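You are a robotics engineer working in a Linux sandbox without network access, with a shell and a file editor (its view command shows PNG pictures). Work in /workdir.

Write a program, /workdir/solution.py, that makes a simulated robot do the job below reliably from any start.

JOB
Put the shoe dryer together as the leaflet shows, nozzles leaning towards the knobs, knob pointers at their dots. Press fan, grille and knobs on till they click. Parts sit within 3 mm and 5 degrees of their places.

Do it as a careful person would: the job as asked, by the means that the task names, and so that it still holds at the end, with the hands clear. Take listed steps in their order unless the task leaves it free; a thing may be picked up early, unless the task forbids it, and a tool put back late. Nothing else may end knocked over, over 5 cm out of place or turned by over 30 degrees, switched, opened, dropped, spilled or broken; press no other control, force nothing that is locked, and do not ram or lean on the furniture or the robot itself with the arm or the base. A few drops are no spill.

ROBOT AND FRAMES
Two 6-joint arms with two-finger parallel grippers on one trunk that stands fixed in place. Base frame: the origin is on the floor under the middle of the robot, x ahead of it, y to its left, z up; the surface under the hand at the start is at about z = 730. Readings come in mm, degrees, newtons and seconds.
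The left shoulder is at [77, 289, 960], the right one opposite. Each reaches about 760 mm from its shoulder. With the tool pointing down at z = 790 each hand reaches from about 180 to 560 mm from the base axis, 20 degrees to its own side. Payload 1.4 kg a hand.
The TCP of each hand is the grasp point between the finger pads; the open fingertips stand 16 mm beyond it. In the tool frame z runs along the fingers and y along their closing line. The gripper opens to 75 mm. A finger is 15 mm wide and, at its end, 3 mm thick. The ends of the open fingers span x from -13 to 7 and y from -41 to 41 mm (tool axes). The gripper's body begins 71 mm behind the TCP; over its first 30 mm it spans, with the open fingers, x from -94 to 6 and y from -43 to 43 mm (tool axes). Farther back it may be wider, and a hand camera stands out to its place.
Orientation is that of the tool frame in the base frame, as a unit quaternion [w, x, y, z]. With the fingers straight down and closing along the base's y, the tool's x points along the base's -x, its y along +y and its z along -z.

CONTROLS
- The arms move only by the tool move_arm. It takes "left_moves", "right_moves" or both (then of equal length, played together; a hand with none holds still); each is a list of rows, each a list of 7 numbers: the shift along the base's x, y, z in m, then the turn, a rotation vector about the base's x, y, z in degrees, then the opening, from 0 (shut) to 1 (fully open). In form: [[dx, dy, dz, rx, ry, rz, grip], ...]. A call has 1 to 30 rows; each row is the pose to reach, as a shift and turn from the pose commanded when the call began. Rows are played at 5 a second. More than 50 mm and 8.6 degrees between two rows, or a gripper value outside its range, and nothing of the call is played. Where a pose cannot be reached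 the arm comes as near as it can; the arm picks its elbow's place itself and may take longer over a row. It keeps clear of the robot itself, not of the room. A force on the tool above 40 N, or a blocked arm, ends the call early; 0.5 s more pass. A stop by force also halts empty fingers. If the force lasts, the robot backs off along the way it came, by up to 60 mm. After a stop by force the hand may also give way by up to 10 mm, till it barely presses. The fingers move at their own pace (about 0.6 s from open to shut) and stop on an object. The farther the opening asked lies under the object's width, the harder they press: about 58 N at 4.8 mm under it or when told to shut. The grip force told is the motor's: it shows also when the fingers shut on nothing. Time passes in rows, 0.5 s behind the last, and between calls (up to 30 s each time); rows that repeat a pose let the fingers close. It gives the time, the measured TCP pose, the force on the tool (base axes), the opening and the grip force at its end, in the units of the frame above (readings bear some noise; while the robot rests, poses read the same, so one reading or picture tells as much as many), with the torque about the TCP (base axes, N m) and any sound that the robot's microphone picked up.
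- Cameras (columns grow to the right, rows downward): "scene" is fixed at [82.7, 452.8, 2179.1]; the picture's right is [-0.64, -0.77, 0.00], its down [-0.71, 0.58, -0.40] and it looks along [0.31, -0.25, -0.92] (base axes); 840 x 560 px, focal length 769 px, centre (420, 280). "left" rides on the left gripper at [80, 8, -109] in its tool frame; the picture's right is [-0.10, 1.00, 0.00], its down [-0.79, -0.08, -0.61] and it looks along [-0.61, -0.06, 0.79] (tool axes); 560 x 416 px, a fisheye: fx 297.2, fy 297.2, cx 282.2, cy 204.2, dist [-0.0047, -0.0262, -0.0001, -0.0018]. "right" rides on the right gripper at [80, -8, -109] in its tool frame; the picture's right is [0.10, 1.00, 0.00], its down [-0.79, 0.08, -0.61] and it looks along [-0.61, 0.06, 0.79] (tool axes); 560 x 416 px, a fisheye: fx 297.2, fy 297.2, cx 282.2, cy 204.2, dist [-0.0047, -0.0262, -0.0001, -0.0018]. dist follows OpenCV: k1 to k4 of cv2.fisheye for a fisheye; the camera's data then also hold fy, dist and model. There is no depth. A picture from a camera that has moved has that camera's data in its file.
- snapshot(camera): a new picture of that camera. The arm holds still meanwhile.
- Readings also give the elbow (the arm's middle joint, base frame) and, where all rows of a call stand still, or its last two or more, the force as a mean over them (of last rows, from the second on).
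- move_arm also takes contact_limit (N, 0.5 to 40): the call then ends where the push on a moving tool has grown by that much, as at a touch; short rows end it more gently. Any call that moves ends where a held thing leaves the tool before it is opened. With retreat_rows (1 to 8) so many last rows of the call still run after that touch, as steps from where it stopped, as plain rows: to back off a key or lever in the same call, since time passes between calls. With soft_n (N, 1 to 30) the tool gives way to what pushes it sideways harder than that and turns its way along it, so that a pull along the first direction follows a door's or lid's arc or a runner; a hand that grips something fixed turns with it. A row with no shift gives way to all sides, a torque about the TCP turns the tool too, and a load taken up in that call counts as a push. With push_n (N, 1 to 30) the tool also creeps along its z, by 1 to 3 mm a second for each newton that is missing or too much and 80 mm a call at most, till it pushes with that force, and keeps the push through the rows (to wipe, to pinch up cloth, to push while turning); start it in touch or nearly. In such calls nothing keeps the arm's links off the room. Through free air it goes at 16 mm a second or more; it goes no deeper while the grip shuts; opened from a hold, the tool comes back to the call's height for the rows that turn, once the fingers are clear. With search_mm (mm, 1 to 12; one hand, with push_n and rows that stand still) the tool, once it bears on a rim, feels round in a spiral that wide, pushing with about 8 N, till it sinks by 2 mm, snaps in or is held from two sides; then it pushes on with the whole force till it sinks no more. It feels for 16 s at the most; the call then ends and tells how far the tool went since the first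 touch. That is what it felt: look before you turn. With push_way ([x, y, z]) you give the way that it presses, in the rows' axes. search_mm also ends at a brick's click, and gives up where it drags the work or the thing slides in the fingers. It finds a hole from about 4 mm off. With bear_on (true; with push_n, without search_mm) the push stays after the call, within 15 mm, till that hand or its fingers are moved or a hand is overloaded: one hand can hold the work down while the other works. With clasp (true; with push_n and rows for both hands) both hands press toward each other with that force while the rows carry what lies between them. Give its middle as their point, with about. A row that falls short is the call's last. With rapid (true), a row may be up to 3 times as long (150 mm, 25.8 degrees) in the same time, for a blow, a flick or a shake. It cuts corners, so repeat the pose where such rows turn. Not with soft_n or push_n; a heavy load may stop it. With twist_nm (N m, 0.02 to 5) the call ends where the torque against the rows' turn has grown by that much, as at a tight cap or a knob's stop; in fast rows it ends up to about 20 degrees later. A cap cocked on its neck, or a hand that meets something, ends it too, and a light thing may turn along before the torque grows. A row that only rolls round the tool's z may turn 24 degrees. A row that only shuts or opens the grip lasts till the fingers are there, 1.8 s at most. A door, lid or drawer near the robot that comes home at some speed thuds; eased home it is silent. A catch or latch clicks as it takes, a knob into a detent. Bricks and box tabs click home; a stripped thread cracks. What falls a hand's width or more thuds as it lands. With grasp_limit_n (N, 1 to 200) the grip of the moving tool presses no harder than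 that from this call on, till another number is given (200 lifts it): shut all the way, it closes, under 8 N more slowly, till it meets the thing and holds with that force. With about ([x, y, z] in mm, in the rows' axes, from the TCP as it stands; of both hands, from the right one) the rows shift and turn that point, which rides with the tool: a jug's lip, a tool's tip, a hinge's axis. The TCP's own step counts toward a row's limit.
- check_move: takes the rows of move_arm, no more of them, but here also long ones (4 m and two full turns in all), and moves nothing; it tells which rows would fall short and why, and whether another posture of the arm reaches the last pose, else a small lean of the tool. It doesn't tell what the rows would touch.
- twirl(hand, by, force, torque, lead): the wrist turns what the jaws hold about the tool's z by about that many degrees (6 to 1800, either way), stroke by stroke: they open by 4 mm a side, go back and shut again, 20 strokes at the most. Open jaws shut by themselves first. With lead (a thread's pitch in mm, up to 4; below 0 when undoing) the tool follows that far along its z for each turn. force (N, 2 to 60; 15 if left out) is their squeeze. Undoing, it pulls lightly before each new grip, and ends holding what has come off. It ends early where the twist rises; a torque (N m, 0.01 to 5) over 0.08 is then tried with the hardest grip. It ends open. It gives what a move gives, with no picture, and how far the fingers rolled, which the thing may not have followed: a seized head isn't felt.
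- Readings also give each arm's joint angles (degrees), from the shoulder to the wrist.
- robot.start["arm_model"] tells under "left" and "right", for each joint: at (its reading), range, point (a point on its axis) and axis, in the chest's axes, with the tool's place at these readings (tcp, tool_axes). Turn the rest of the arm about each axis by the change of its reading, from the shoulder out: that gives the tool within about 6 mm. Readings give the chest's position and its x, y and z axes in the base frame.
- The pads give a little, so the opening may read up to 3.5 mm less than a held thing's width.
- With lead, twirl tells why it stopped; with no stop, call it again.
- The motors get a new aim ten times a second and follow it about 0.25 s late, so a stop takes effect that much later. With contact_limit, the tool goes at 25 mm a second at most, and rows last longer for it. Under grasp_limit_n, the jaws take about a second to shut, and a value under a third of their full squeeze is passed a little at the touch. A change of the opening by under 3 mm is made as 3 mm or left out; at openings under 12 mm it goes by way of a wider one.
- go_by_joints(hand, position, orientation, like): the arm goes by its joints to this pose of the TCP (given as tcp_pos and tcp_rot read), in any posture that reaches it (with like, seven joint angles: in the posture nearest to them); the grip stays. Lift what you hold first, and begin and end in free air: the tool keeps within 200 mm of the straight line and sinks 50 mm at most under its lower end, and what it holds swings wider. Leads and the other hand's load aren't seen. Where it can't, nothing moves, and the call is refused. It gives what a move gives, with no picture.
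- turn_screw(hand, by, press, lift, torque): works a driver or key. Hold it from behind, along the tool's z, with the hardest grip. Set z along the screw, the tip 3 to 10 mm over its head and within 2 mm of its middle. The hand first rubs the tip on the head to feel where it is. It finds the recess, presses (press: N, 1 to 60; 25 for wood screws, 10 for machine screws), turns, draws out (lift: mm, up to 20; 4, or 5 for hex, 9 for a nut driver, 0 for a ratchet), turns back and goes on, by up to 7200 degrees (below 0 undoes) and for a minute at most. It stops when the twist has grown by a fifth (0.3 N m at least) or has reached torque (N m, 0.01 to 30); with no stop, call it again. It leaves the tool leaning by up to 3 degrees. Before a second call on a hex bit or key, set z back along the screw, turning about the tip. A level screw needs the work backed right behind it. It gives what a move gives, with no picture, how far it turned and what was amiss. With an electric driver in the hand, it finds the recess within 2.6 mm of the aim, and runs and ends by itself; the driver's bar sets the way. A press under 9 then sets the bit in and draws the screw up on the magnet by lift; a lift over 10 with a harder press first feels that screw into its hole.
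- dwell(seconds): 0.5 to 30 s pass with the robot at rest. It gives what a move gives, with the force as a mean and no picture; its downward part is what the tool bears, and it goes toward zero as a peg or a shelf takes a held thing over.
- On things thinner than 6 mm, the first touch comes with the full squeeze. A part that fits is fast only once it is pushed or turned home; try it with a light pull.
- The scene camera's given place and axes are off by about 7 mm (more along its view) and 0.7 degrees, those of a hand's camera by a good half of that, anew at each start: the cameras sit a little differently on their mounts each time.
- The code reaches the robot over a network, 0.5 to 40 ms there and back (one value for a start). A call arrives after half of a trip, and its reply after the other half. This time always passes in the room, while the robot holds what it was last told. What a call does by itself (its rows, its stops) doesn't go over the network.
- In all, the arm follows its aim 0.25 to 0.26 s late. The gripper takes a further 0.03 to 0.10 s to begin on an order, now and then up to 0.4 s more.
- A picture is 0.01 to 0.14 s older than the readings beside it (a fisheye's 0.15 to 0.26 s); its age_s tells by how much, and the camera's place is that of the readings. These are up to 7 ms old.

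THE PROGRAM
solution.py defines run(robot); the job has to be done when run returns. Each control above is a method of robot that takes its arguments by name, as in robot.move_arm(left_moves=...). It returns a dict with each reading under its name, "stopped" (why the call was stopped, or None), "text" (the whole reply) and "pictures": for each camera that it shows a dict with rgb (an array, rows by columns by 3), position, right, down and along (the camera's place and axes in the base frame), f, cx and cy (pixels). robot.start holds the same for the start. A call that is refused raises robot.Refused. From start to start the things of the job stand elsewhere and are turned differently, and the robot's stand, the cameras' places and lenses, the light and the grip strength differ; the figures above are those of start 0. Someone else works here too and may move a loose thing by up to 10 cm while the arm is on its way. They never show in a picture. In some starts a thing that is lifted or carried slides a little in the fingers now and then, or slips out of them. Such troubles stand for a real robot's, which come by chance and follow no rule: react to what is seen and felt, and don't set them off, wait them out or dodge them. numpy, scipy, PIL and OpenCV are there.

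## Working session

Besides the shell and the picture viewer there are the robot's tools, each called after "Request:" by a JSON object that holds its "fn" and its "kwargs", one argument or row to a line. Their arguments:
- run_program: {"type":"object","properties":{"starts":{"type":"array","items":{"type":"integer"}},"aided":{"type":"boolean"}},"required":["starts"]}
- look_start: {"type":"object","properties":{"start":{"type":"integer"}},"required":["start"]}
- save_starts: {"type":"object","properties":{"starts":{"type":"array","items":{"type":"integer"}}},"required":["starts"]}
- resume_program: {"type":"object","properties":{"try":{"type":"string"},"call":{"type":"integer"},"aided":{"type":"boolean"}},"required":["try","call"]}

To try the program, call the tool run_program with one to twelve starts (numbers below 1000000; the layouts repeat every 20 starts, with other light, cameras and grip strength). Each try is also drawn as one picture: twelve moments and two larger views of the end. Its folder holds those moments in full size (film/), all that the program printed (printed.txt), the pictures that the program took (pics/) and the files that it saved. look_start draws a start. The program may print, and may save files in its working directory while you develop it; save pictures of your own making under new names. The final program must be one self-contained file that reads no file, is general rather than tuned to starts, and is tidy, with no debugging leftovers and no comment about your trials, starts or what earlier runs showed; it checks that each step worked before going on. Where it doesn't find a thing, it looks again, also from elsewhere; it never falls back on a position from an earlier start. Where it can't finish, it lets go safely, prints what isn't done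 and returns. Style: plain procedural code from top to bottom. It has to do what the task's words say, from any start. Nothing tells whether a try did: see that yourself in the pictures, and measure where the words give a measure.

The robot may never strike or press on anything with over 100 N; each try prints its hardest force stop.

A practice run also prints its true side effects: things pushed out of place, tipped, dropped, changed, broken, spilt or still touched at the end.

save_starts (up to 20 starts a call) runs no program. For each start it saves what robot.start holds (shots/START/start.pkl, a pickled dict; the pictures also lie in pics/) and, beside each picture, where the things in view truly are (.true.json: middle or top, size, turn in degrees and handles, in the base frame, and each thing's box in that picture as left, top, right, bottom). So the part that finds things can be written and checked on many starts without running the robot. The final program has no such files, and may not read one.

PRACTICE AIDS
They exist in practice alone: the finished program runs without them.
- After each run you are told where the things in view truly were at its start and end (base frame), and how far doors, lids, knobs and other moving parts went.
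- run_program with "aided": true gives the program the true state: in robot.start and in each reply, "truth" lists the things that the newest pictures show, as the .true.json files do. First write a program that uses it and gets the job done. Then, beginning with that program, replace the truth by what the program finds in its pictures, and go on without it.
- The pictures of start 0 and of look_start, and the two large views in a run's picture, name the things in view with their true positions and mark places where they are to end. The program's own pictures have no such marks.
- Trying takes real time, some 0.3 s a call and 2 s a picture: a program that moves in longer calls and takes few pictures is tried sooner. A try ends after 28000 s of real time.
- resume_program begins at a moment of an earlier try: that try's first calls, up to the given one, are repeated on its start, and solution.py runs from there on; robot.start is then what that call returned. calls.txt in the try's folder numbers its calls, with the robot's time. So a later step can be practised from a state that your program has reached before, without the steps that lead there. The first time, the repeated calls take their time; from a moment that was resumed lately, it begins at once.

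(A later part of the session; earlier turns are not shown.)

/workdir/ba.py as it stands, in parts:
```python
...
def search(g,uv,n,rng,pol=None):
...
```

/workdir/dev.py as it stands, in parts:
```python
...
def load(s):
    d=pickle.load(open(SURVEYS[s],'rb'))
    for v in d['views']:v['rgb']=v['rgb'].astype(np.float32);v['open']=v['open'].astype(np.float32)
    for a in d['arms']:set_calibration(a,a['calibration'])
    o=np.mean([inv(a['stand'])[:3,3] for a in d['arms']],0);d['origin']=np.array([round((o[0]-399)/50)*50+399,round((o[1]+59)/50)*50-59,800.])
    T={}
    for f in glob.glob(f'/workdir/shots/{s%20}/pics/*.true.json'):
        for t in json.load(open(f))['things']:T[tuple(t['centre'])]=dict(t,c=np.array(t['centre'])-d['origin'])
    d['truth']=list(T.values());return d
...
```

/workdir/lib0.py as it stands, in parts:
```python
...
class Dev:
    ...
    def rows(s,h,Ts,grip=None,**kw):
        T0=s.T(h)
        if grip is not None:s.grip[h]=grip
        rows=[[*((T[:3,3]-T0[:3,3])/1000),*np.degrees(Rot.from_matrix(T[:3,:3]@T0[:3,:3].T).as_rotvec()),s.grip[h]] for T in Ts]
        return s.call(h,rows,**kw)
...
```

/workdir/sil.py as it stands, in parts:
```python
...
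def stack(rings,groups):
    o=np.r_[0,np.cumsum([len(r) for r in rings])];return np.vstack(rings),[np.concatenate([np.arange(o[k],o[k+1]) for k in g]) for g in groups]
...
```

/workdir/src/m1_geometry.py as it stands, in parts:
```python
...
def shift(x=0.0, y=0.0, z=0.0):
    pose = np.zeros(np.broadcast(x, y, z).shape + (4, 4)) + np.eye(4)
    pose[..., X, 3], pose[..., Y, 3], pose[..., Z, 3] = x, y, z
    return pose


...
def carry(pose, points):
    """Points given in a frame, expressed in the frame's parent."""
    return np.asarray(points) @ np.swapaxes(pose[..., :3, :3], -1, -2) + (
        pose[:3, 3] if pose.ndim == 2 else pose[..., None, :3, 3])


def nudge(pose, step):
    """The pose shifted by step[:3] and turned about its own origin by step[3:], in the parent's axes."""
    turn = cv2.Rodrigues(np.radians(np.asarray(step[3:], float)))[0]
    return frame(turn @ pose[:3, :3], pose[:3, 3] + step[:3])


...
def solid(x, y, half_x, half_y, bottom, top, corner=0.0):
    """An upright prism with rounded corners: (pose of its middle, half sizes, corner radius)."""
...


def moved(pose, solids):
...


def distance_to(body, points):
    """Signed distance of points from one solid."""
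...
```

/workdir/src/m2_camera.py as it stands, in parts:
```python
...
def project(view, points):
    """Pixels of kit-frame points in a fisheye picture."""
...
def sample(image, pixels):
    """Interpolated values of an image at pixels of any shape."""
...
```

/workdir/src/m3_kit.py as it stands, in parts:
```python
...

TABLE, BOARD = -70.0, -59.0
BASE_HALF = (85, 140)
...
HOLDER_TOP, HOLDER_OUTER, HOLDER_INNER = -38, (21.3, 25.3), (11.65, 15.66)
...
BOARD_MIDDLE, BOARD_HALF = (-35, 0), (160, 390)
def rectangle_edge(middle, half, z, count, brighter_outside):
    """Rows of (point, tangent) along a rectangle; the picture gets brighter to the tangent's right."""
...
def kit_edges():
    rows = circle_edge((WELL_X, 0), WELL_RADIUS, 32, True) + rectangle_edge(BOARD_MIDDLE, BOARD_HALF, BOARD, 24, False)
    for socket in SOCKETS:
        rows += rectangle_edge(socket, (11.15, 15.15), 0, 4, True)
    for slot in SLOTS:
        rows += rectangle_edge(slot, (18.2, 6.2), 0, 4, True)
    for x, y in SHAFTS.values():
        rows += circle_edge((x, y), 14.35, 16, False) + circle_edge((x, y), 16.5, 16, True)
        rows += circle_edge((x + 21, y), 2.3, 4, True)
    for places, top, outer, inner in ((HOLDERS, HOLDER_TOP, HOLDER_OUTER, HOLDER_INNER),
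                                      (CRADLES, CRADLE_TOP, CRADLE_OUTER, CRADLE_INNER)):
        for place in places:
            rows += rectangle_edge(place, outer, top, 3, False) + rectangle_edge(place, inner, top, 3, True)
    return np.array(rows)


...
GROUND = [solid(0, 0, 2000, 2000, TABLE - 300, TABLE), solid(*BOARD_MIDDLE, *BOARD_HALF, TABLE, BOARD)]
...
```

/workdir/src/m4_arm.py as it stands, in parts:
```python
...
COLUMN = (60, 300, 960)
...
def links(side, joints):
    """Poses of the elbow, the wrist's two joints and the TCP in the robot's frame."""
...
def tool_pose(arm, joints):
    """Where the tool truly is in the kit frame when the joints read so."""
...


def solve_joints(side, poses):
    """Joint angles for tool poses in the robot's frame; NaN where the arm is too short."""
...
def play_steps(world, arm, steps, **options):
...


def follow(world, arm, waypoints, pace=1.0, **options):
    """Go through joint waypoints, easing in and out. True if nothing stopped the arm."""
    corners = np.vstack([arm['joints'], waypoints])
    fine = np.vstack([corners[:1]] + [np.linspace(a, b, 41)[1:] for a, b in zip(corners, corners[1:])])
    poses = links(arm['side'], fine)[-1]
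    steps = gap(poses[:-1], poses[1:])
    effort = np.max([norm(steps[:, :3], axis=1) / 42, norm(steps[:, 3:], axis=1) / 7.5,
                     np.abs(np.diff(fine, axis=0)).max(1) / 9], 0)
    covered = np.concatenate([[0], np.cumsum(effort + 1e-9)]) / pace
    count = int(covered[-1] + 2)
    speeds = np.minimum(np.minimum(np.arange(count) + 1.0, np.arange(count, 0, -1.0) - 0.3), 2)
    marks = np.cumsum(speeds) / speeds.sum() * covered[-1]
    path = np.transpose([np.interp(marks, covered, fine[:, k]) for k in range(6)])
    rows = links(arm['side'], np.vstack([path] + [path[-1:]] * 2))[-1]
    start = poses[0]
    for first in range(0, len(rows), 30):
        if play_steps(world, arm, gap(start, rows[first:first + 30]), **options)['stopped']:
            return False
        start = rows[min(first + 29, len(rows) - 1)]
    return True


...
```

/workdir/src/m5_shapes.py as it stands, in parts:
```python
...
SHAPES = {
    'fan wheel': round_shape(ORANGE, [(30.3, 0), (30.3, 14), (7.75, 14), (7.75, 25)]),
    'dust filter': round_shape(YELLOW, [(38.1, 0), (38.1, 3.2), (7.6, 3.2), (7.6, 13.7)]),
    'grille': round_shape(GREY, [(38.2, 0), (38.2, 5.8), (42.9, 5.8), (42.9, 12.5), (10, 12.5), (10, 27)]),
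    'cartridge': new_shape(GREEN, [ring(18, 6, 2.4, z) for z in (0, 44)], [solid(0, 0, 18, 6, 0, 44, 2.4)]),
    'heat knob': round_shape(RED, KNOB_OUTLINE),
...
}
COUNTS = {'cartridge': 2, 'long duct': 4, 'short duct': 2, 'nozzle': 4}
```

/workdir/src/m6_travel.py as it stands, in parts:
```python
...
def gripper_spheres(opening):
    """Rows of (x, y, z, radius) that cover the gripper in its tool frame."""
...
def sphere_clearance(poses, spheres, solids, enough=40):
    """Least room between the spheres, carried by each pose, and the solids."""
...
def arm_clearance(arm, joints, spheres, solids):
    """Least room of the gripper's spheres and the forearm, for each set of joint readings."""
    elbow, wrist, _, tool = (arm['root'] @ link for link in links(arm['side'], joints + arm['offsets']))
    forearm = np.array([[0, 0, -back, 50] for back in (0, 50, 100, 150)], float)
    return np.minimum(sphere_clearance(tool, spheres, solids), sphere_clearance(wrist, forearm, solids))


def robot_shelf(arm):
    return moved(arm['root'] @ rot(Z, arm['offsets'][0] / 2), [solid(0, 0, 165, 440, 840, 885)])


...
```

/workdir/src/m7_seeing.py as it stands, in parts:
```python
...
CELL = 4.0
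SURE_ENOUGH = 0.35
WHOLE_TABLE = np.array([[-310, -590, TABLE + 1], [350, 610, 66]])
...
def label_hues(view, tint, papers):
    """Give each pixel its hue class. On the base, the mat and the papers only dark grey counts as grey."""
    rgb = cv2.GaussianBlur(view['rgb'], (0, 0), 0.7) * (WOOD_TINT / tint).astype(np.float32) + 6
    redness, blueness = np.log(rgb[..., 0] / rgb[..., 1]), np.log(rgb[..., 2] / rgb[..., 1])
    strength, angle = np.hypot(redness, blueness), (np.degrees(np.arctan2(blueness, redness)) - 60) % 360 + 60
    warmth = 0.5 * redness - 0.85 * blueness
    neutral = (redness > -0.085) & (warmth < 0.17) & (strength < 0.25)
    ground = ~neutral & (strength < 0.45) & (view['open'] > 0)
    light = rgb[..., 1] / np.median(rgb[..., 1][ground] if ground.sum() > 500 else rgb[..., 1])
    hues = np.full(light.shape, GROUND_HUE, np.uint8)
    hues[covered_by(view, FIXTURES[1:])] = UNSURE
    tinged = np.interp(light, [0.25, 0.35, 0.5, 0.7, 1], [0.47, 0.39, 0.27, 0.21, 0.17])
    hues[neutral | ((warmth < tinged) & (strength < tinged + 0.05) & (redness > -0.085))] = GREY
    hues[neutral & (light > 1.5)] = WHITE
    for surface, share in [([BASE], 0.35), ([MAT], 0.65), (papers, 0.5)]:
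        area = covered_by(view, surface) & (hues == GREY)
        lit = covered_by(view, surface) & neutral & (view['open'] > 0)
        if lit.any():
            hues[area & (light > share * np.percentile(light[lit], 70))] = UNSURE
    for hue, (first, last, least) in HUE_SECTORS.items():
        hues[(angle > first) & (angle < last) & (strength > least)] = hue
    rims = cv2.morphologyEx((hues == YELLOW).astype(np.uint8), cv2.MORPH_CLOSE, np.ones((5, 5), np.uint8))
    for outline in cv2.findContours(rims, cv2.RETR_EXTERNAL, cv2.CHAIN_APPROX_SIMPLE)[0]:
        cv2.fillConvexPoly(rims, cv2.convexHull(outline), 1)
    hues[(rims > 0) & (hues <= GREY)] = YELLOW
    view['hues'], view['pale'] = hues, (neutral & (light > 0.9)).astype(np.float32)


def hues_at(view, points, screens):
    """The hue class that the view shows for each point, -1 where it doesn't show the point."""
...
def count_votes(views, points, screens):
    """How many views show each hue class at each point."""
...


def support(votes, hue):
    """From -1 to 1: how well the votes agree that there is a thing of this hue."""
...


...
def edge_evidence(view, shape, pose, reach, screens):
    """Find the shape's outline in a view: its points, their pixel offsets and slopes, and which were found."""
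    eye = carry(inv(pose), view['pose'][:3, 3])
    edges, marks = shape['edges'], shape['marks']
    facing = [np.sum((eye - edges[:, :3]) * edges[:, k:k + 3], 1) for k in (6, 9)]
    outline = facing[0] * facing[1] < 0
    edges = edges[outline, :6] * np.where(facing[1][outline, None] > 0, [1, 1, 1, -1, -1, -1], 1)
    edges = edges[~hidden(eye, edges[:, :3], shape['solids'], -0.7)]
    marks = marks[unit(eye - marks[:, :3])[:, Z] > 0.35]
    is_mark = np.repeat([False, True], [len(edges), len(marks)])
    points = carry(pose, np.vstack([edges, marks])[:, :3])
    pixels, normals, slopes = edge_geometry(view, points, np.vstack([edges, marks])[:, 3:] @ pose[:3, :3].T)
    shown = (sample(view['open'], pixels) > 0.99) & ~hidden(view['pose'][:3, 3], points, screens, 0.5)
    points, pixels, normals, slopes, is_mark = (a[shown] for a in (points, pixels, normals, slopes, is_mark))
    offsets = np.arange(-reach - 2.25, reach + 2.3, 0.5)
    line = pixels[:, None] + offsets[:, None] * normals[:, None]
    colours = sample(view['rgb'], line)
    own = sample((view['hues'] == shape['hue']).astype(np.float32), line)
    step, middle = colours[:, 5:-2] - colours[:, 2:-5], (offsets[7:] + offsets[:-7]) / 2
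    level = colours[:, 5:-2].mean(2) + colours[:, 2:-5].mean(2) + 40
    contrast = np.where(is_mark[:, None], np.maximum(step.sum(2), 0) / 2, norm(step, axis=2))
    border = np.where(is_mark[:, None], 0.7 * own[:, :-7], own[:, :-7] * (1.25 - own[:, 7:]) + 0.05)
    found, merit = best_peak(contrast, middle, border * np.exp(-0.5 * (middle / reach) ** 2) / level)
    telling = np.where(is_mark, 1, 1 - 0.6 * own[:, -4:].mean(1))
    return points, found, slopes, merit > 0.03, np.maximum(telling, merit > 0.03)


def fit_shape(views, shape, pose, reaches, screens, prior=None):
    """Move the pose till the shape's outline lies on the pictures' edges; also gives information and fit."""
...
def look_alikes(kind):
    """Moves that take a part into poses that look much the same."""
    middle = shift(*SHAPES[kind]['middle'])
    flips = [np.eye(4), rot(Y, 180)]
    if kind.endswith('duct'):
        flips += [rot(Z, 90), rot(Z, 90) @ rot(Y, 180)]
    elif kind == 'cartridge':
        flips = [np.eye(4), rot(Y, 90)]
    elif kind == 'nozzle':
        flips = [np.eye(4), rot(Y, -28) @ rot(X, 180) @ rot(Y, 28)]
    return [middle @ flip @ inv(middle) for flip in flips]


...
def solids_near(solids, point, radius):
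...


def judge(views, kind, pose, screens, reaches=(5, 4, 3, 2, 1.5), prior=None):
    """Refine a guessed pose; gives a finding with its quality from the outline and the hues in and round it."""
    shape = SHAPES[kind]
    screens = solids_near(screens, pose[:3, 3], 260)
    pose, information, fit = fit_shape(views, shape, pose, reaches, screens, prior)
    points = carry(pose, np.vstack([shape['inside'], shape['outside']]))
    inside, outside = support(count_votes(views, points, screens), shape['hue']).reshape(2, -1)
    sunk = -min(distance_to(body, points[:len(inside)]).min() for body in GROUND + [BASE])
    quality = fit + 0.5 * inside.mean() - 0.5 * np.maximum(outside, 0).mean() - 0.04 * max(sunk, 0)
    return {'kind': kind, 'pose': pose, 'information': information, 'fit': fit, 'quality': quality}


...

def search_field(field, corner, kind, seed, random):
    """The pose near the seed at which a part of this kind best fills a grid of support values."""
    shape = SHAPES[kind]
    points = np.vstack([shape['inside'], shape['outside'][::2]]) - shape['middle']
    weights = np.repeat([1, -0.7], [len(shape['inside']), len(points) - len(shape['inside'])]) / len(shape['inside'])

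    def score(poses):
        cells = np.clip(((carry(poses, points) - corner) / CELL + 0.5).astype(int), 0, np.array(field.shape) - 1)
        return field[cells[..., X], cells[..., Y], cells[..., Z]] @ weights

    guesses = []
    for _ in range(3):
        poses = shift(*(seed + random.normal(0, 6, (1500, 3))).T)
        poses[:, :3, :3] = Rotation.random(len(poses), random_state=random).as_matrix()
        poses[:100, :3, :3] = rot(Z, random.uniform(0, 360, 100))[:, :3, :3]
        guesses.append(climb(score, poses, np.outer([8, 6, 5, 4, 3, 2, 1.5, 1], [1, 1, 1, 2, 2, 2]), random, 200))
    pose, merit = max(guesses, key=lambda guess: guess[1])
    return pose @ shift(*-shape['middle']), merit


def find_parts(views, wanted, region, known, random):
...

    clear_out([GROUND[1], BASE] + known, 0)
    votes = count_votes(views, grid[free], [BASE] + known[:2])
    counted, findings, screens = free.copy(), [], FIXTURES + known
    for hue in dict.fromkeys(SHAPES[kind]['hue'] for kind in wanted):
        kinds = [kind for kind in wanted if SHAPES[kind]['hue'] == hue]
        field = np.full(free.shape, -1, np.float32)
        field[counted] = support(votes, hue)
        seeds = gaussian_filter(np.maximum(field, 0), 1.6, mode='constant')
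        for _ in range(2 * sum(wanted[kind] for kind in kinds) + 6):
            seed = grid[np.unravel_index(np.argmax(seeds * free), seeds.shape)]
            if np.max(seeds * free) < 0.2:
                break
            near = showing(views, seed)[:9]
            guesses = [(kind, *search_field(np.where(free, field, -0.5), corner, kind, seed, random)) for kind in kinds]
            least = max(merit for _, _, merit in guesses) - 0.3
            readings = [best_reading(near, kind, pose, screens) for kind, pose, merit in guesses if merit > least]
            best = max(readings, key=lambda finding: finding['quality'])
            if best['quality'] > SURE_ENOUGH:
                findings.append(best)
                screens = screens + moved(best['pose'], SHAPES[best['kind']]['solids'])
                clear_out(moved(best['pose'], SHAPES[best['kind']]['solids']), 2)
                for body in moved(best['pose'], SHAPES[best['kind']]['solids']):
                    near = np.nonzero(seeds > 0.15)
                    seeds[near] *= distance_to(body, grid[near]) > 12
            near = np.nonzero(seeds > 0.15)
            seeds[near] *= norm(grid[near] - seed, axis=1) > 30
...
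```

```bash
cd /workdir && cat > t16.py <<'E'
from dev import *
import re
O=pickle.load(open('runs/012_start5/probe.pkl','rb'))
B=[];F=[]
for side,path,txt,g in O:
    if 'every row' in txt:F+= [(side,q,g) for q in path[[-1,-3,-6]]];continue
    m=re.search(r"\(row (\d+): the arm would meet the robot's body; short by ([\d.]+) mm",txt)
    if not m:print(txt[:200]);continue
    k=int(m[1])-1
    if k<1:continue
    P=links(side,path[k-1:k+1])[-1];L=norm(P[1,:3,3]-P[0,:3,3]);f=np.clip(1-float(m[2])/L,0,1)
    B.append((side,path[k-1]+f*(path[k]-path[k-1]),g,L))
print(len(B),len(F))
def seg(P,a,b):
    t=np.clip((P-a)@(b-a)/((b-a)@(b-a)),0,1);return norm(P-a-t[:,None]*(b-a),axis=1)
def feats(side,q,g):
    el,wr,ha,T=links(side,q);S=gripper_spheres(g*75);C=carry(T,S[:,:3]);col=np.array([60,300*side,960.])
    sh=(shift(*col)@rot(Z,q[0])@shift(x=20))[:3,3]
    D=[distance_to(solid(0,0,165,440,840,885),C)-S[:,3],seg(C,col-[0,0,80],col)-S[:,3],seg(C,sh,el[:3,3])-S[:,3]]
    return [d.min() for d in D],[S[d.argmin(),:3] for d in D],[C[d.argmin()] for d in D]
if __name__=='__main__':
    fb=[feats(*b[:3]) for b in B];ff=np.array([feats(*f)[0] for f in F]);D=np.array([f[0] for f in fb])
    print('free pct',np.percentile(ff,[0,1,3,10],axis=0))
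    for i in np.argsort(-np.min(D-[0,60,60],1))[::6]:
        k=np.argmin(D[i]-[0,60,60]);print(B[i][1].round(),D[i].round(),k,fb[i][1][k].round(),fb[i][2][k].round(),round(B[i][3]))
E
python3 t16.py
```

```text
left hand would fall short: row 6, 7, 8, 9, 10, 11, 12, 13, 14, 15, 16, 17, 18, 19, 20, 21, 22, 23, 24, 25, 26, 27, 28, 29, 30 (row 6: joint 6 at its end (1 is at the shoulder); short by 27.0 mm and 1
left hand would fall short: row 24, 25, 26, 27, 28, 29, 30 (row 24: joint 6 at its end (1 is at the shoulder); short by 3.0 mm and 106.0 degrees; no clear posture reaches the last pose from here; it d
left hand would fall short: row 6, 7, 8, 9, 10, 11, 12, 13, 14, 15, 16, 17, 18, 19, 20, 21, 22, 23, 24, 25, 26, 27, 28, 29, 30 (row 6: joint 4 at its end (1 is at the shoulder); short by 72.0 mm and 2
left hand would fall short: row 15, 16, 17, 18, 19, 20, 21, 22, 23, 24, 25, 26, 27, 28, 29, 30 (row 15: joint 4 at its end (1 is at the shoulder); short by 7.0 mm and 314.0 degrees; another posture of
left hand would fall short: row 20, 21, 22, 23, 24, 25, 26, 27, 28, 29, 30 (row 20: joint 6 at its end (1 is at the shoulder); short by 4.0 mm and 118.0 degrees; no clear posture reaches the last pose
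left hand would fall short: row 20, 21, 22, 23, 24, 25, 26, 27, 28, 29, 30 (row 20: joint 6 at its end (1 is at the shoulder); short by 4.0 mm and 109.0 degrees; no clear posture reaches the last pose
left hand would fall short: row 23, 24, 25, 26, 27, 28, 29, 30 (row 23: joint 6 at its end (1 is at the shoulder); short by 3.0 mm and 99.0 degrees; no clear posture reaches the last pose from here)
left hand would fall short: row 26, 27, 28, 29, 30 (row 26: joint 6 at its end (1 is at the shoulder); short by 3.0 mm and 115.0 degrees; another posture of the arm reaches the last pose)
left hand would fall short: row 22, 23, 24, 25, 26, 27, 28, 29, 30 (row 22: joint 6 at its end (1 is at the shoulder); short by 3.0 mm and 106.0 degrees; another posture of the arm reaches the last po
left hand would fall short: row 7, 8, 9, 10, 11, 12, 13, 14, 15, 16, 17, 18, 19, 20, 21, 22, 23, 24, 25, 26, 27, 28, 29, 30 (row 7: joint 6 at its end (1 is at the shoulder); short by 6.0 mm and 115.0
left hand would fall short: row 9, 10, 11, 12, 13, 14, 15, 16, 17, 18, 19, 20, 21, 22, 23, 24, 25, 26, 27, 28, 29, 30 (row 9: joint 6 at its end (1 is at the shoulder); short by 6.0 mm and 114.0 degre
left hand would fall short: row 23, 24, 25, 26, 27, 28, 29, 30 (row 23: joint 6 at its end (1 is at the shoulder); short by 5.0 mm and 121.0 degrees; another posture of the arm reaches the last pose)
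left hand would fall short: row 15, 16, 17, 18, 19, 20, 21, 22, 23, 24, 25, 26, 27, 28, 29, 30 (row 15: joint 4 at its end (1 is at the shoulder); short by 4.0 mm and 291.0 degrees; another posture of
left hand would fall short: row 6, 7, 8, 9, 10, 11, 12, 13, 14, 15, 16, 17, 18, 19, 20, 21, 22, 23, 24, 25, 26, 27, 28, 29, 30 (row 6: joint 6 at its end (1 is at the shoulder); short by 26.0 mm and 1
left hand would fall short: row 13, 14, 15, 16, 17, 18, 19, 20, 21, 22, 23, 24, 25, 26, 27, 28, 29, 30 (row 13: joint 6 at its end (1 is at the shoulder); short by 5.0 mm and 117.0 degrees; another po
left hand would fall short: row 6, 7, 8, 9, 10, 11, 12, 13, 14, 15, 16, 17, 18, 19, 20, 21, 22, 23, 24, 25, 26, 27, 28, 29, 30 (row 6: joint 6 at its end (1 is at the shoulder); short by 27.0 mm and 1
left hand would fall short: row 29, 30 (row 29: joint 6 at its end (1 is at the shoulder); short by 3.0 mm and 135.0 degrees; another posture of the arm reaches the last pose)
right hand would fall short: row 12, 13, 14, 15, 16, 17, 18, 19, 20, 21, 22, 23, 24, 25, 26, 27, 28, 29, 30 (row 12: joint 4 at its end (1 is at the shoulder); short by 8.0 mm and 279.0 degrees; no cl
right hand would fall short: row 6, 7, 8, 9, 10, 11, 12, 13, 14, 15, 16, 17, 18, 19, 20, 21, 22, 23, 24, 25, 26, 27, 28, 29, 30 (row 6: joint 4 at its end (1 is at the shoulder); short by 68.0 mm and 
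303 1584
free pct [[-37.08  44.38  33.56]
 [-19.87  79.52  61.46]
 [-11.47 103.77  82.13]
 [  6.51 139.48 114.39]]
[-99.  -6. 133.  53. -58.  44.] [ 56. 181. 125.] 0 [-81. -31. -70.] [ 79.  65. 957.] 11
[-33.  52. 108.  66.  25. -23.] [ 33. 200. 131.] 0 [  1.   9. -32.] [192. 135. 811.] 9
[ 27.  40. 118.  73.  17. 107.] [ 26. 149. 167.] 0 [  1. -31. -32.] [ 198. -220.  834.] 12
[-43.  29. 132.  35.  -8.  93.] [ 20. 196. 183.] 0 [-81. -31. -70.] [194. 147. 819.] 11
[-46.  37. 130.  42. -24.  20.] [ 19. 126. 110.] 0 [  81.    0. -121.] [202. 237. 915.] 16
[-63.  28.  96.  56.  18.  31.] [ 17. 249. 196.] 0 [-5. -2. 14.] [183. -27. 854.] 7
[ 77.  30. 122.  55.  28. -12.] [ 16. 140. 101.] 0 [  3.  27. -12.] [156. 455. 827.] 14
[ -7.  10. 162.  -3.  29. 106.] [ 16. 117. 104.] 0 [-81. -31. -70.] [196. 212. 834.] 13
[-41.  34. 121.  60.  -8.  71.] [ 14. 177. 185.] 0 [-81. -35. -58.] [190. 145. 840.] 12
[ 63.  17. 144.  20.  15. -99.] [ 14. 177. 157.] 0 [-56.  31. -70.] [165. 468. 831.] 11
[-62.  32.  92.  48.  24.  12.] [ 13. 266. 206.] 0 [ 4. -2. 14.] [179. -73. 850.] 9
[-66.  33. 100.  55. -14.  34.] [ 12. 252. 188.] 0 [-81. -31. -70.] [193. -50. 880.] 9
[  39.   16.  144.   19.   -4. -108.] [ 11. 177. 157.] 0 [-81.  31. -70.] [190. 446. 835.] 11
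[ 12.  38. 135.  35. -52.  16.] [ 10. 113.  94.] 0 [  81.    0. -121.] [175. 383. 922.] 13
[-15.  21. 130.  55.  20.  15.] [ 8. 94. 67.] 2 [  81.    0. -121.] [ 182. -316.  960.] 12
[-42.  27. 115.  44.  34. -67.] [  7. 270. 217.] 0 [ 4. 24. 14.] [173.  22. 837.] 11
[-61.  32.  90.  70.   5. -34.] [  6. 261. 172.] 0 [ 4. -2. 14.] [173.   9. 866.] 8
[69. 53. 65. 75.  9. 17.] [  5. 303. 157.] 0 [ -7.  31. -70.] [182.  93. 896.] 8
[-67.  30.  94.  43.   2. -21.] [  4. 275. 218.] 0 [  1. -31. -32.] [172. -92. 892.] 8
[ 69.  -2. 146.  32.  27.  81.] [  3. 158. 137.] 0 [-37. -35. -58.] [170. 453. 888.] 12
[-62.  31. 106.  44.  -1.  92.] [  2. 309. 233.] 0 [-81. -31. -70.] [183.  -9. 879.] 9
[-70.  39.  84.  54.   7.  58.] [  1. 351. 233.] 0 [-61. -12. -45.] [ 173. -121.  892.] 8
[ 68.  19. 119.  33.  20. -40.] [ -0. 223. 192.] 0 [-81.  31. -70.] [180.  31. 889.] 9
[66. 28. 96. 50. -3. 58.] [ -1. 316. 235.] 0 [  3.  27. -12.] [167.  91. 879.] 8
[-65.  29. 102.  57.  -5. -65.] [ -2. 288. 223.] 0 [ -2. -12. -45.] [172. -18. 876.] 8
[ 73.  44.  76.  58.  -6. -69.] [ -3. 393. 229.] 0 [-61.  12. -45.] [163. 139. 891.] 8
[-70.  21. 112.  44.  -2.  77.] [ -4. 289. 225.] 0 [-61. -12. -45.] [159. -25. 890.] 10
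[-64.   7. 129.  23.  -5. -75.] [ -5. 242. 206.] 0 [ -2.  34. -45.] [169.  26. 884.] 7
[-50.  -3. 148.  16.   2. 100.] [ -6. 167. 146.] 0 [-81. -31. -70.] [175. 113. 887.] 11
[-74.  25. 104.  56.  -8.  58.] [ -7. 280. 223.] 0 [-34. -29. -21.] [163.   4. 877.] 27
[-68.  12. 124.  28.  -4.  48.] [ -7. 227. 206.] 0 [-51. -34. -45.] [164.  -3. 887.] 9
[ 72.  23. 114.  32.  24. -55.] [ -9. 273. 228.] 0 [-81.  31. -70.] [171.  50. 890.] 11
[-69.  12. 122.  45.   2.  85.] [ -9. 245. 201.] 0 [-34. -31. -32.] [161.  55. 882.] 11
[-53.  27. 123.  -4.  42. -34.] [-11. 247. 227.] 0 [  81.    0. -121.] [152.  39. 903.] 4
[-75. -11. 139.  46.  -8.  72.] [-12. 167. 146.] 0 [-15. -25.   3.] [151. 123. 876.] 10
[-70. -12. 146.  44. -34. -78.] [-13. 139. 120.] 0 [  3.  29. -21.] [ 157. -429.  875.] 11
[-69.   1. 133.  43.   0. 104.] [-14. 196. 169.] 0 [-34. -29. -21.] [155.  95. 876.] 12
[ 70.  40.  87.  70.  10. -29.] [-14. 264. 165.] 0 [-81.  35. -58.] [162.  65. 879.] 11
[-73.  45.  81.  78. -24. -95.] [-16. 325. 206.] 0 [  81.    0. -121.] [ 83. -97. 898.] 8
[-76.  37.  90.  60. -26.  32.] [-16. 278. 183.] 0 [-81. -35. -58.] [159. -88. 880.] 9
[-52.  26. 140.  23. -29.  14.] [-17.  96.  96.] 0 [  81.    0. -121.] [169. 238. 896.] 17
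[ -49.   18.  141.    6.   -9. -101.] [-20. 211. 186.] 0 [  81.    0. -121.] [174.  -6. 878.] 8
[-14. -10. 155.  31. -10.  21.] [ 6. 46. 38.] 2 [  81.    0. -121.] [126. 335. 935.] 12
[  5.  22. 141.  27.  35.  22.] [-23.  85. 100.] 0 [  81.    0. -121.] [ 171. -278.  871.] 12
[-26. -24. 136.  60.   1.  -8.] [34. 63. 36.] 2 [  81.    0. -121.] [ 103.  260. 1031.] 11
[ 67.   8. 141.  40.  46.  47.] [-27.  99. 102.] 0 [  81.    0. -121.] [  80. -174.  887.] 13
[-63.  10. 145.  -8. -26. -90.] [-30. 208. 184.] 0 [  81.    0. -121.] [123. -24. 884.] 5
[  5.  -6. 150.  42.  12.  23.] [ 4. 41. 27.] 2 [  81.    0. -121.] [115. 343. 945.] 14
[ 77.  27. 107.  41.  41.  67.] [-37. 301. 235.] 0 [  81.    0. -121.] [ 77.  30. 877.] 10
[-67.  20. 119.  40. -47. -62.] [-38. 232. 214.] 0 [  81.    0. -121.] [120.  46. 876.] 12
[-77.  28. 126.  27. -58. -18.] [-43. 156. 158.] 0 [  81.    0. -121.] [120. 125. 871.] 10
```

```bash
cd /workdir && cat > t17.py <<'E'
import io,contextlib
with contextlib.redirect_stdout(io.StringIO()):from t16 import *
def pre(side,q,g):
    el,wr,ha,T=links(side,q);S=gripper_spheres(g*75);C=carry(T,S[:,:3]);col=np.array([60,300*side,960.]);sh=(shift(*col)@rot(Z,q[0])@shift(x=20))[:3,3]
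    return C,S[:,3],(seg(C,col-[0,0,120],col)-S[:,3]).min(),(seg(C,sh,el[:3,3])-S[:,3]).min(),S
PB=[pre(*b[:3]) for b in B];PF=[pre(*f) for f in F[::3]]
def arr(P):return np.array([p[0] for p in P]),np.array([p[1] for p in P]),np.array([p[2] for p in P]),np.array([p[3] for p in P])
AB,AF=arr(PB),arr(PF);cam=np.arange(AB[0].shape[1])>=AB[0].shape[1]-4
def cl(p,A):
    d=distance_to(solid(0,0,p[0],p[1],p[2],p[3]),A[0])-A[1]+cam*p[7]
    return np.stack([d.min(1)-p[4],A[2]-p[5],A[3]-p[6]])
def res(p):return np.r_[cl(p,AB).min(0),np.minimum(cl(p,AF).min(0),0)]
r=least_squares(res,[170,440,780,870,8,50,50,0],loss='soft_l1',f_scale=3);print(r.x.round(1));c=cl(r.x,AB);e=c.min(0);print(np.percentile(e,[0,2,10,50,90,98,100]),np.bincount(c.argmin(0)),np.percentile(cl(r.x,AF).min(0),[0,1,3]))
for i in np.r_[np.argsort(-e)[:14],np.argsort(e)[:6]]:
    d=distance_to(solid(0,0,*r.x[:4]),AB[0][i])-AB[1][i];k=d.argmin();print(B[i][0],B[i][1].round(),c[:,i].round(),PB[i][4][k,:3].round(),AB[0][i][k].round())
E
python3 t17.py
```

```text
[197.5 465.6 771.7 888.7 -23.5  58.1  24.1  19.4]
[-28.09 -17.28  -9.29   0.69  12.13  24.19  76.01] [278  22   3] [-33.31 -13.51  -5.42]
1 [-99.  -6. 133.  53. -58.  44.] [ 76. 123. 100.] [-81. -31. -70.] [ 79.  65. 957.]
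1 [ 51. -29. 132.  82.  18.  71.] [70. 36. 52.] [ 4.  2. 14.] [138. 376. 937.]
1 [  5. -43. 132.  81. -14. -55.] [88. 30. 47.] [ 4. -2. 14.] [160. 313. 955.]
1 [-69.  -1. 140.  77. -31.  83.] [36. 25. 40.] [-81.  31. -70.] [135. 168. 917.]
1 [  8. -22. 139.  75.  -8.  91.] [33. 25. 39.] [-5. 24. 14.] [190. 382. 900.]
1 [  51.    5.  156.   -7.  -29. -114.] [ 25.  99. 113.] [ -44.    0. -135.] [190. 484. 921.]
1 [-47.  14. 122.  40.  27.  28.] [ 24. 111. 127.] [ 4. -2. 14.] [200.  62. 833.]
1 [ 31.   2. 135.  52. -24. -74.] [ 24. 100. 119.] [-34.   9. -32.] [204. 443. 891.]
1 [ 95. -38. 142.  79.  47. 103.] [66. 23. 41.] [  4. -24.  14.] [150. 393. 933.]
1 [-52.   0. 130.  40.  13.  37.] [ 22.  94. 109.] [  3.  -6. -21.] [201. 104. 886.]
1 [ -4.  41. 123.  61.   2.  76.] [ 21.  92. 149.] [ 4. -2.  9.] [194. 329. 772.]
1 [ -21.   -2.  144.   53.  -15. -108.] [20. 63. 85.] [ -7.  31. -70.] [190. 231. 901.]
-1 [ 56.   1. 136.  82.  16. -94.] [17. 20. 34.] [ -5. -24.  14.] [ 190. -258.  884.]
1 [   9.  -33.  145.   67.  -14. -110.] [16. 25. 40.] [ 4. 24. 14.] [184. 310. 883.]
1 [-77.  63.  68.  51. -54.  47.] [-28. 316. 163.] [ -44.    0. -168.] [ 168. -163.  892.]
1 [-73.  41. 113.  25. -59. 111.] [-26. 243. 218.] [ -44.    0. -168.] [162. -41. 894.]
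-1 [ 28.  -1. 159.  13.  49.  13.] [  2. -25.  41.] [  81.    0. -121.] [ 120. -286.  876.]
1 [ 85.  39. 169. -67.  45. -92.] [-25.  59.  99.] [ -44.    0. -168.] [ 73. 472. 865.]
-1 [ -4.  23. 128.  71.  -8. -40.] [-18.  32.  68.] [-1. -2. 14.] [ 156. -309.  848.]
1 [-60.  38.  90.  64.  29.  -7.] [-18. 188. 132.] [ 4. 24. 14.] [158. -10. 839.]
```

```bash
cd /workdir && cat > t18.py <<'E'
import io,contextlib
with contextlib.redirect_stdout(io.StringIO()):from t16 import *
def pre(side,q,g):
    el,wr,ha,T=links(side,q);S=gripper_spheres(g*75);C=carry(T,S[:,:3]);col=np.array([60,300*side,960.]);sh=(shift(*col)@rot(Z,q[0])@shift(x=20))[:3,3]
    return C*[1,side,1],S[:,3],seg(C,sh,el[:3,3])-S[:,3],S
PB=[pre(*b[:3]) for b in B];PF=[pre(*f) for f in F[::2]]
def arr(P):return [np.array([p[k] for p in P]) for k in range(3)]
AB,AF=arr(PB),arr(PF);n=AB[0].shape[1];S=PB[0][3]
grp=np.where(S[:,2]>0,0,np.where(S[:,2]>-60,1,2));grp[n-7:n-4]=3;grp[n-4:]=4
def cl(p,A,full=False):
    ex=np.array([p[8],0,p[9],p[10],p[11]])[grp]
    d=np.stack([distance_to(solid(0,0,p[0],p[1],p[2],p[3]),A[0])-A[1]-ex,distance_to(solid(p[7],300,p[4],p[4],800,p[5],p[4]),A[0])-A[1]-ex,A[2]-p[6]-ex])
    return d if full else d.min(2)
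def res(p):return np.r_[cl(p,AB).min(0),np.minimum(cl(p,AF).min(0),0)]
r=least_squares(res,[175,445,780,880,80,940,50,60,0,0,0,-19],loss='soft_l1',f_scale=3);print(r.x.round(1));c=cl(r.x,AB);e=c.min(0);print(np.percentile(e,[0,2,10,50,90,98,100]),np.bincount(c.argmin(0)),np.percentile(cl(r.x,AF).min(0),[0,1,3]))
D=cl(r.x,AB,True)
for i in np.r_[np.argsort(-e)[:14],np.argsort(e)[:8]]:
    k=D[:,i].min(0).argmin();print(B[i][0],B[i][1].round(),c[:,i].round(),PB[i][3][k,:3].round(),AB[0][i][k].round())
E
python3 t18.py
```

```text
[175.1 445.3 783.9 867.1 119.4 951.3  59.8  -4.   -3.9   2.5 -28.8 -22.2]
[-18.7  -16.21 -10.29   0.27  10.98  20.08  71.48] [272   3  28] [-13.81  -3.52   3.5 ]
1 [-99.  -6. 133.  53. -58.  44.] [71. 95. 87.] [-81. -31. -70.] [ 79.  65. 957.]
1 [  51.    5.  156.   -7.  -29. -114.] [ 35. 109. 106.] [-31.  31. -70.] [188. 498. 850.]
1 [-47.  14. 122.  40.  27.  28.] [ 26. 126. 113.] [ 4. -3. -4.] [204.  67. 851.]
1 [-52.   0. 130.  40.  13.  37.] [ 25. 112.  95.] [ 4. -3. -4.] [202. 101. 869.]
1 [ 31.   2. 135.  52. -24. -74.] [24. 91. 81.] [-27.   4. -12.] [203. 444. 869.]
1 [ -4.  41. 123.  61.   2.  76.] [ 24.  86. 111.] [ 4. -2. 14.] [190. 330. 768.]
1 [ -27.  -21.  154.   39.    2. -111.] [20. 52. 42.] [  1.   9. -32.] [199. 174. 879.]
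1 [-79.  42.  79.  64. -29.  -1.] [ 19. 202. 132.] [-81. -31. -70.] [ 169. -147.  905.]
1 [-66.  23. 109.  42.  -0.  27.] [ 19. 171. 154.] [-42.  -9. -32.] [199. -35. 876.]
1 [-75.  23. 107.  37. -23.  -7.] [ 19. 157. 159.] [  1.  -9. -32.] [193. -34. 886.]
-1 [-77.  15. 126.  58. -19.  48.] [ 19.  92. 102.] [ 4. -3. -4.] [185. 464. 869.]
1 [ -21.   -2.  144.   53.  -15. -108.] [19. 63. 47.] [ -7.  31. -70.] [190. 231. 901.]
1 [ 49.  -3. 142.  38.   2. -43.] [18. 83. 71.] [-21.  12. -45.] [199. 440. 881.]
1 [-57.  24. 107.  34.  45.  69.] [ 18. 249. 212.] [-5. -2. 14.] [190. -87. 861.]
1 [ 66.  13. 140.  55.  37. -91.] [-19.  44.  60.] [-81. -10. -70.] [156. 443. 867.]
1 [ 43.   3. 148.  29.   3.  24.] [-19.  12.  30.] [ -7.  10. -70.] [174. 435. 867.]
1 [ 69.  10. 133.  54.  23.  22.] [-18.  18.  27.] [ 4.  3. -4.] [157. 428. 852.]
1 [-66.  23. 123.  13.   1. 114.] [-17. 222. 203.] [-81. -10. -70.] [176. -31. 868.]
1 [-35.   7. 147.  48. -20. 101.] [-16.  35.  47.] [-81. -13. -58.] [168. 231. 862.]
-1 [ -4.  23. 128.  71.  -8. -40.] [-16.  38.  50.] [-1. -2. 14.] [156. 309. 848.]
1 [ 59.  38. 127.  49.  25.  25.] [-16.  41.  65.] [ -7.  10. -70.] [168. 448. 820.]
1 [ 37.  37. 126.  73.   6. -99.] [-16.  60.  68.] [-81.  10. -70.] [172. 414. 870.]
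```

```bash
cd /workdir && python3 - <<'E'
s=open('t18.py').read()
s=s.replace("def pre(side,q,g):\n","d5=load(5)\ndef pre(side,q,g):\n    a=d5['arms'][int(side<0)];q=solve_joints(side,shift(*d5['origin'])@tool_pose(a,q))\n")
s=s.replace("AB,AF=arr","PB=[p for p in PB if np.isfinite(p[0]).all()];PF=[p for p in PF if np.isfinite(p[0]).all()]\nAB,AF=arr")
open('t18.py','w').write(s)
E
python3 t18.py
```

```text
[ 176.3  445.4  782.4  862.6 -293.3  744.8   59.1  351.4   -4.1    2.3 -133.7  -21.9]
[-19.93 -15.85 -11.14   0.17  11.52  24.28  70.05] [275   0  28] [-23.74  -2.56   2.8 ]
1 [-99.  -6. 133.  53. -58.  44.] [ 70. 600.  87.] [-81. -31. -70.] [ 82.  69. 951.]
1 [  51.    5.  156.   -7.  -29. -114.] [ 34. 491. 145.] [-31.  31. -70.] [190. 496. 847.]
1 [-73.  41. 113.  25. -59. 111.] [ 28. 584. 234.] [-81. -31. -70.] [222.  25. 819.]
1 [-77.  63.  68.  51. -54.  47.] [ 27. 682. 151.] [-81. -31. -70.] [ 221. -143.  789.]
1 [-47.  14. 122.  40.  27.  28.] [ 26. 497. 114.] [ 4. -3. -4.] [205.  71. 847.]
1 [-52.   0. 130.  40.  13.  37.] [ 25. 498.  96.] [ 4. -3. -4.] [203. 104. 866.]
1 [ 31.   2. 135.  52. -24. -74.] [ 24. 420.  82.] [-27.   4. -12.] [204. 442. 867.]
-1 [-77.  15. 126.  58. -19.  48.] [ 23. 543. 104.] [ 4. -3. -4.] [175. 472. 863.]
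1 [ -4.  41. 123.  61.   2.  76.] [ 23. 352. 113.] [ 4. -2. 14.] [191. 330. 768.]
1 [ -21.   -2.  144.   53.  -15. -108.] [ 21. 401.  49.] [ -2.  12. -45.] [205. 235. 871.]
1 [ 49.  -3. 142.  38.   2. -43.] [ 20. 470.  72.] [-31.  12. -45.] [201. 449. 879.]
1 [ -27.  -21.  154.   39.    2. -111.] [ 20. 424.  44.] [  1.   9. -32.] [199. 176. 876.]
1 [-66.  23. 109.  42.  -0.  27.] [ 19. 568. 154.] [-42.  -9. -32.] [201. -31. 871.]
1 [-75.  23. 107.  37. -23.  -7.] [ 19. 644. 158.] [  1.  -9. -32.] [195. -29. 880.]
-1 [ -4.  23. 128.  71.  -8. -40.] [-20. 372.  47.] [-5.  2. 14.] [154. 307. 840.]
-1 [ 11. -26. 133.  77.  49.  13.] [108. 470. -20.] [  81.    0. -121.] [  80.  306. 1058.]
1 [ 66.  13. 140.  55.  37. -91.] [-17. 431.  63.] [-81. -13. -58.] [165. 437. 856.]
1 [ 59.  38. 127.  49.  25.  25.] [-17. 459.  66.] [ -7.  10. -70.] [171. 446. 819.]
-1 [ 24. -46. 153.  32.  35. -10.] [101. 414. -17.] [  81.    0. -121.] [121. 310. 971.]
1 [-66.  23. 123.  13.   1. 114.] [-16. 608. 247.] [-81. -10. -70.] [179. -26. 862.]
1 [ 43.   3. 148.  29.   3.  24.] [-16. 443.  32.] [ -7.  10. -70.] [176. 434. 865.]
-1 [ 67.   8. 141.  40.  46.  47.] [-15. 470.  78.] [ -4.  35. -58.] [172. 118. 856.]
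```

```bash
cd /workdir && python3 - <<'E'
s=open('src/m3_kit.py').read()
s=s.replace("TABLE, BOARD = -70.0, -59.0","TABLE, BOARD = -69.0, -58.0").replace("rectangle_edge(BOARD_MIDDLE, BOARD_HALF, BOARD, 24, False)","rectangle_edge(BOARD_MIDDLE, BOARD_HALF, BOARD - 1, 24, False)")
open('src/m3_kit.py','w').write(s)
s=open('dev.py').read().replace("*50-59,800.]","*50-59,799.]");open('dev.py','w').write(s)

s=open('src/m4_arm.py').read()
s=s.replace("""        if play_steps(world, arm, gap(start, rows[first:first + 30]), **options)['stopped']:
            return False
""","""        reply = play_steps(world, arm, gap(start, rows[first:first + 30]), **options)
        if reply['stopped'] or 'out of reach' in reply['text']:
            return False
""")
open('src/m4_arm.py','w').write(s)

s=open('src/m6_travel.py').read()
s=s.replace("""    return np.minimum(sphere_clearance(tool, spheres, solids), sphere_clearance(wrist, forearm, solids))
""","""    return np.min([sphere_clearance(tool, spheres, solids), sphere_clearance(wrist, forearm, solids),
                   sphere_clearance(inv(elbow) @ tool, spheres, [solid(0, 0, 46, 46, -330, 0, 46)])], 0)
""")
s=s.replace("""    return moved(arm['root'] @ rot(Z, arm['offsets'][0] / 2), [solid(0, 0, 165, 440, 840, 885)])
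""","""    columns = [solid(COLUMN[X], side * COLUMN[Y], 60, 60, 860, 1010, 60) for side in (1, -1)]
    return moved(arm['stand'], [solid(0, 0, 178, 448, 783, 870)] + columns)
""")
open('src/m6_travel.py','w').write(s)

s=open('src/m7_seeing.py').read()
s=s.replace("view['hues'], view['pale'] = hues, (neutral & (light > 0.9)).astype(np.float32)","view['hues'], view['light'], view['pale'] = hues, light, (neutral & (light > 0.9)).astype(np.float32)")
s=s.replace("""    contrast = np.where(is_mark[:, None], np.maximum(step.sum(2), 0) / 2, norm(step, axis=2))
""","""    tinting = norm(step - step.mean(2, keepdims=True), axis=2)
    contrast = np.where(is_mark[:, None], np.maximum(step.sum(2), 0) / 2, np.hypot(norm(step, axis=2), 2 * tinting))
""")
a=s.index("def judge(");b=s.index("def search_field(")
s=s[:a]+'''def wrong_shade(views, shape, points):
    """How far the brightness at the points lies outside of what such a part has."""
    lights = np.concatenate([sample(view['light'], project(view, points))[hues_at(view, points, []) == shape['hue']]
                             for view in views])
    light = np.median(lights) if len(lights) else 1
    return min(abs(np.log(light / np.clip(light, *shape['shades']))), 0.6)


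def judge(views, kind, pose, screens, reaches=(5, 4, 3, 2, 1.5), prior=None):
    """Refine a guessed pose; gives a finding, with a quality from its outline, its hues and how it rests."""
    shape = SHAPES[kind]
    screens = solids_near(screens, pose[:3, 3], 260)
    pose, information, fit = fit_shape(views, shape, pose, reaches, screens, prior)
    points = carry(pose, np.vstack([shape['inside'], shape['outside']]))
    inside, outside = support(count_votes(views, points, screens), shape['hue']).reshape(2, -1)
    points = points[:len(inside)]
    heights = [distance_to(body, points).min() for body in GROUND + screens]
    misplaced = max(-min(heights[:2]), 0) + min(max(min(heights) - 6, 0), 10)
    crowded = np.mean(np.min([distance_to(body, points) for body in GROUND + solids_near(screens, pose[:3, 3], 120)
                              if body[1][Z] != (HOLDER_TOP - BOARD) / 2], 0) < 0)
    quality = (fit + 0.5 * inside.mean() - 0.5 * np.maximum(outside, 0).mean() - 0.04 * misplaced
               - 1.5 * max(crowded - 0.25, 0) - 0.6 * wrong_shade(views, shape, points))
    return {'kind': kind, 'pose': pose, 'information': information, 'fit': fit, 'quality': quality}


def best_reading(views, guesses, screens, random):
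    """The best finding near the guesses (kind, pose); while it is doubtful, its neighbours are tried too."""
    findings = [judge(views, kind, pose @ flip, screens) for kind, pose in guesses for flip in look_alikes(kind)]
    for turn in range(24):
        best = max(findings, key=lambda finding: finding['quality'])
        if not 0.1 + 0.012 * turn < best['quality'] < 1 - 0.008 * turn:
            break
        kind = guesses[random.integers(len(guesses))][0]
        middle = best['pose'] @ shift(*SHAPES[best['kind']]['middle'])
        middle = nudge(middle, random.normal(0, [2, 2, 2, 6, 6, 6]))
        if kind.endswith('duct'):
            middle = middle @ shift(z=random.choice([-12, 0, 12]))
        flips = look_alikes(kind)
        findings.append(judge(views, kind, middle @ shift(*-SHAPES[kind]['middle']) @ flips[turn % len(flips)], screens))
    best = max(findings, key=lambda finding: finding['quality'])
    return judge(views, best['kind'], best['pose'], screens, (3, 2, 1.5))


'''+s[b:]
s=s.replace("""        flips = [np.eye(4), rot(Y, 90)]
""","""        flips = [np.eye(4), rot(Y, 90)]
    elif kind.endswith('knob'):
        flips += [rot(Z, yaw) @ rot(Y, 90) for yaw in (0, 90, 180, 270)]
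""")
s=s.replace("""        seeds = gaussian_filter(np.maximum(field, 0), 1.6, mode='constant')
        for _ in range(2 * sum(wanted[kind] for kind in kinds) + 6):
""","""        seeds = sum(weight * gaussian_filter(np.maximum(field, 0), width, mode='constant', truncate=2.5)
                    for weight, width in ((1.25, 1.6), (-1.25, 7)))
        for _ in range(2 * sum(wanted[kind] for kind in kinds) + 10):
""")
s=s.replace("""            guesses = [(kind, *search_field(np.where(free, field, -0.5), corner, kind, seed, random)) for kind in kinds]
            least = max(merit for _, _, merit in guesses) - 0.3
            readings = [best_reading(near, kind, pose, screens) for kind, pose, merit in guesses if merit > least]
            best = max(readings, key=lambda finding: finding['quality'])
""","""            guesses = [(kind, search_field(np.where(free, field, -0.5), corner, kind, seed, random)[0]) for kind in kinds]
            best = best_reading(near, guesses, screens, random)
""")
s=s.replace("SURE_ENOUGH = 0.35","SURE_ENOUGH = 0.45")
open('src/m7_seeing.py','w').write(s)
s=open('src/m5_shapes.py').read()
s=s.replace("COUNTS = {","for name, shape in SHAPES.items():\n    shape['shades'] = {'long duct': (0.42, 9), 'short duct': (0, 0.42), 'grille': (0, 0.5)}.get(name, (0, 9))\nCOUNTS = {")
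open('src/m5_shapes.py','w').write(s)
E
export OMP_NUM_THREADS=1 OPENBLAS_NUM_THREADS=1; (python3 t10.py 0 1 2 3 4 > tmp/o1.txt 2>&1 & python3 t10.py 8 9 14 17 19 > tmp/o2.txt 2>&1; wait); cat tmp/o1.txt tmp/o2.txt
```

```text
start 0 time 37 n 18
  long duct   q 0.52 fit 0.35 c [-139.  630.  -48.] tilt 87 NO TRUTH
  long duct   q 0.50 fit 0.35 c [215. 124. -28.] tilt 86 NO TRUTH
  long duct   q 0.45 fit 0.38 c [207.  67. -53.] tilt 92 err [2.8 1.5 2.4] 90
  MISSED long duct [216. 117. -50.] 88
  mean [0.25 0.11 0.36] sd [0.77 0.62 0.66] q [0.45 0.93]
start 1 time 39 n 18
  long duct   q 0.52 fit 0.40 c [-74. 466. -55.] tilt 94 err [-1.8  1.4  0. ] 90
  long duct   q 0.47 fit 0.43 c [ 99. 468. -56.] tilt 91 err [ 3.5  0.6 -0.8] 90
  short duct  q 0.45 fit 0.33 c [-147.  215.  -35.] tilt 82 NO TRUTH
  mean [0.21 0.05 0.08] sd [1.03 0.54 0.51] q [0.47 0.97]
start 2 time 43 n 18
  long duct   q 0.51 fit 0.29 c [ 51. 479. -48.] tilt 87 err [-2.2  3.4  6.7] 90
  short duct  q 0.46 fit 0.27 c [-129.  199.  -34.] tilt 90 NO TRUTH
  mean [-0.16  0.08  0.54] sd [0.73 1.03 1.71] q [0.51 0.86]
start 3 time 41 n 16
  long duct   q 0.59 fit 0.36 c [165. 317. -51.] tilt 93 err [ 1.4 -0.7  0.4] 94
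  long duct   q 0.45 fit 0.31 c [282. 151. -42.] tilt 99 NO TRUTH
  MISSED fan wheel [ 171. -195.  -57.] 0
  mean [ 0.42 -0.13  0.09] sd [0.43 0.57 0.4 ] q [0.59 0.91]
start 4 time 43 n 23
  long duct   q 0.63 fit 0.51 c [309. 463. -52.] tilt 87 NO TRUTH
  cartridge   q 0.58 fit 0.49 c [124. 234. -35.] tilt 58 NO TRUTH
  long duct   q 0.54 fit 0.34 c [-156.  218.   -8.] tilt 45 NO TRUTH
  dust filter q 0.52 fit 0.37 c [-193. -327.  -38.] tilt 19 NO TRUTH
  long duct   q 0.49 fit 0.34 c [334.  62. -47.] tilt 88 NO TRUTH
  cartridge   q 0.48 fit 0.33 c [-188.  325.    1.] tilt 38 NO TRUTH
  mean [ 0.15 -0.06  0.39] sd [0.79 0.45 0.49] q [0.71 0.9 ]
start 8 time 36 n 16
  fan wheel   q 0.56 fit 0.45 c [ 112. -511.  -40.] tilt 33 NO TRUTH
  MISSED long duct [174. 323. -45.] 77
  MISSED short duct [205.  35. -55.] 90
  mean [0.01 0.06 0.13] sd [0.38 0.47 0.72] q [0.62 0.92]
start 9 time 42 n 15
  MISSED long duct [196. 418. -51.] 90
  MISSED fan wheel [-140. -179.  -46.] 0
  mean [ 0.13 -0.07  0.06] sd [0.37 0.5  0.49] q [0.71 0.87]
start 14 time 43 n 15
  long duct   q 0.48 fit 0.34 c [-61. 491. -52.] tilt 91 err [1.2 3.3 3.3] 90
  MISSED long duct [173. 300. -39.] 74
  MISSED short duct [162. 118. -46.] 77
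  mean [0.25 0.3  0.4 ] sd [0.47 0.88 0.87] q [0.48 1.01]
start 17 time 41 n 20
  cartridge   q 1.06 fit 0.69 c [-117.  433.  -63.] tilt 94 err [ 0.   0.7 -0. ] 90
  long duct   q 0.70 fit 0.46 c [122. 464. -50.] tilt 93 err [1.4 0.5 1.2] 90
  nozzle      q 0.51 fit 0.46 c [  45. -278.    6.] tilt 80 NO TRUTH
  long duct   q 0.49 fit 0.46 c [348.  17. -50.] tilt 87 NO TRUTH
  short duct  q 0.49 fit 0.31 c [-134.  196.  -33.] tilt 84 NO TRUTH
  mean [0.35 0.04 0.19] sd [0.45 0.5  0.57] q [0.66 0.94]
start 19 time 38 n 17
  long duct   q 0.56 fit 0.35 c [171.  70. -36.] tilt 68 err [-0.1  0.4  0.4] 68
  mean [0.15 0.09 0.25] sd [0.58 0.39 0.45] q [0.56 0.86]
```

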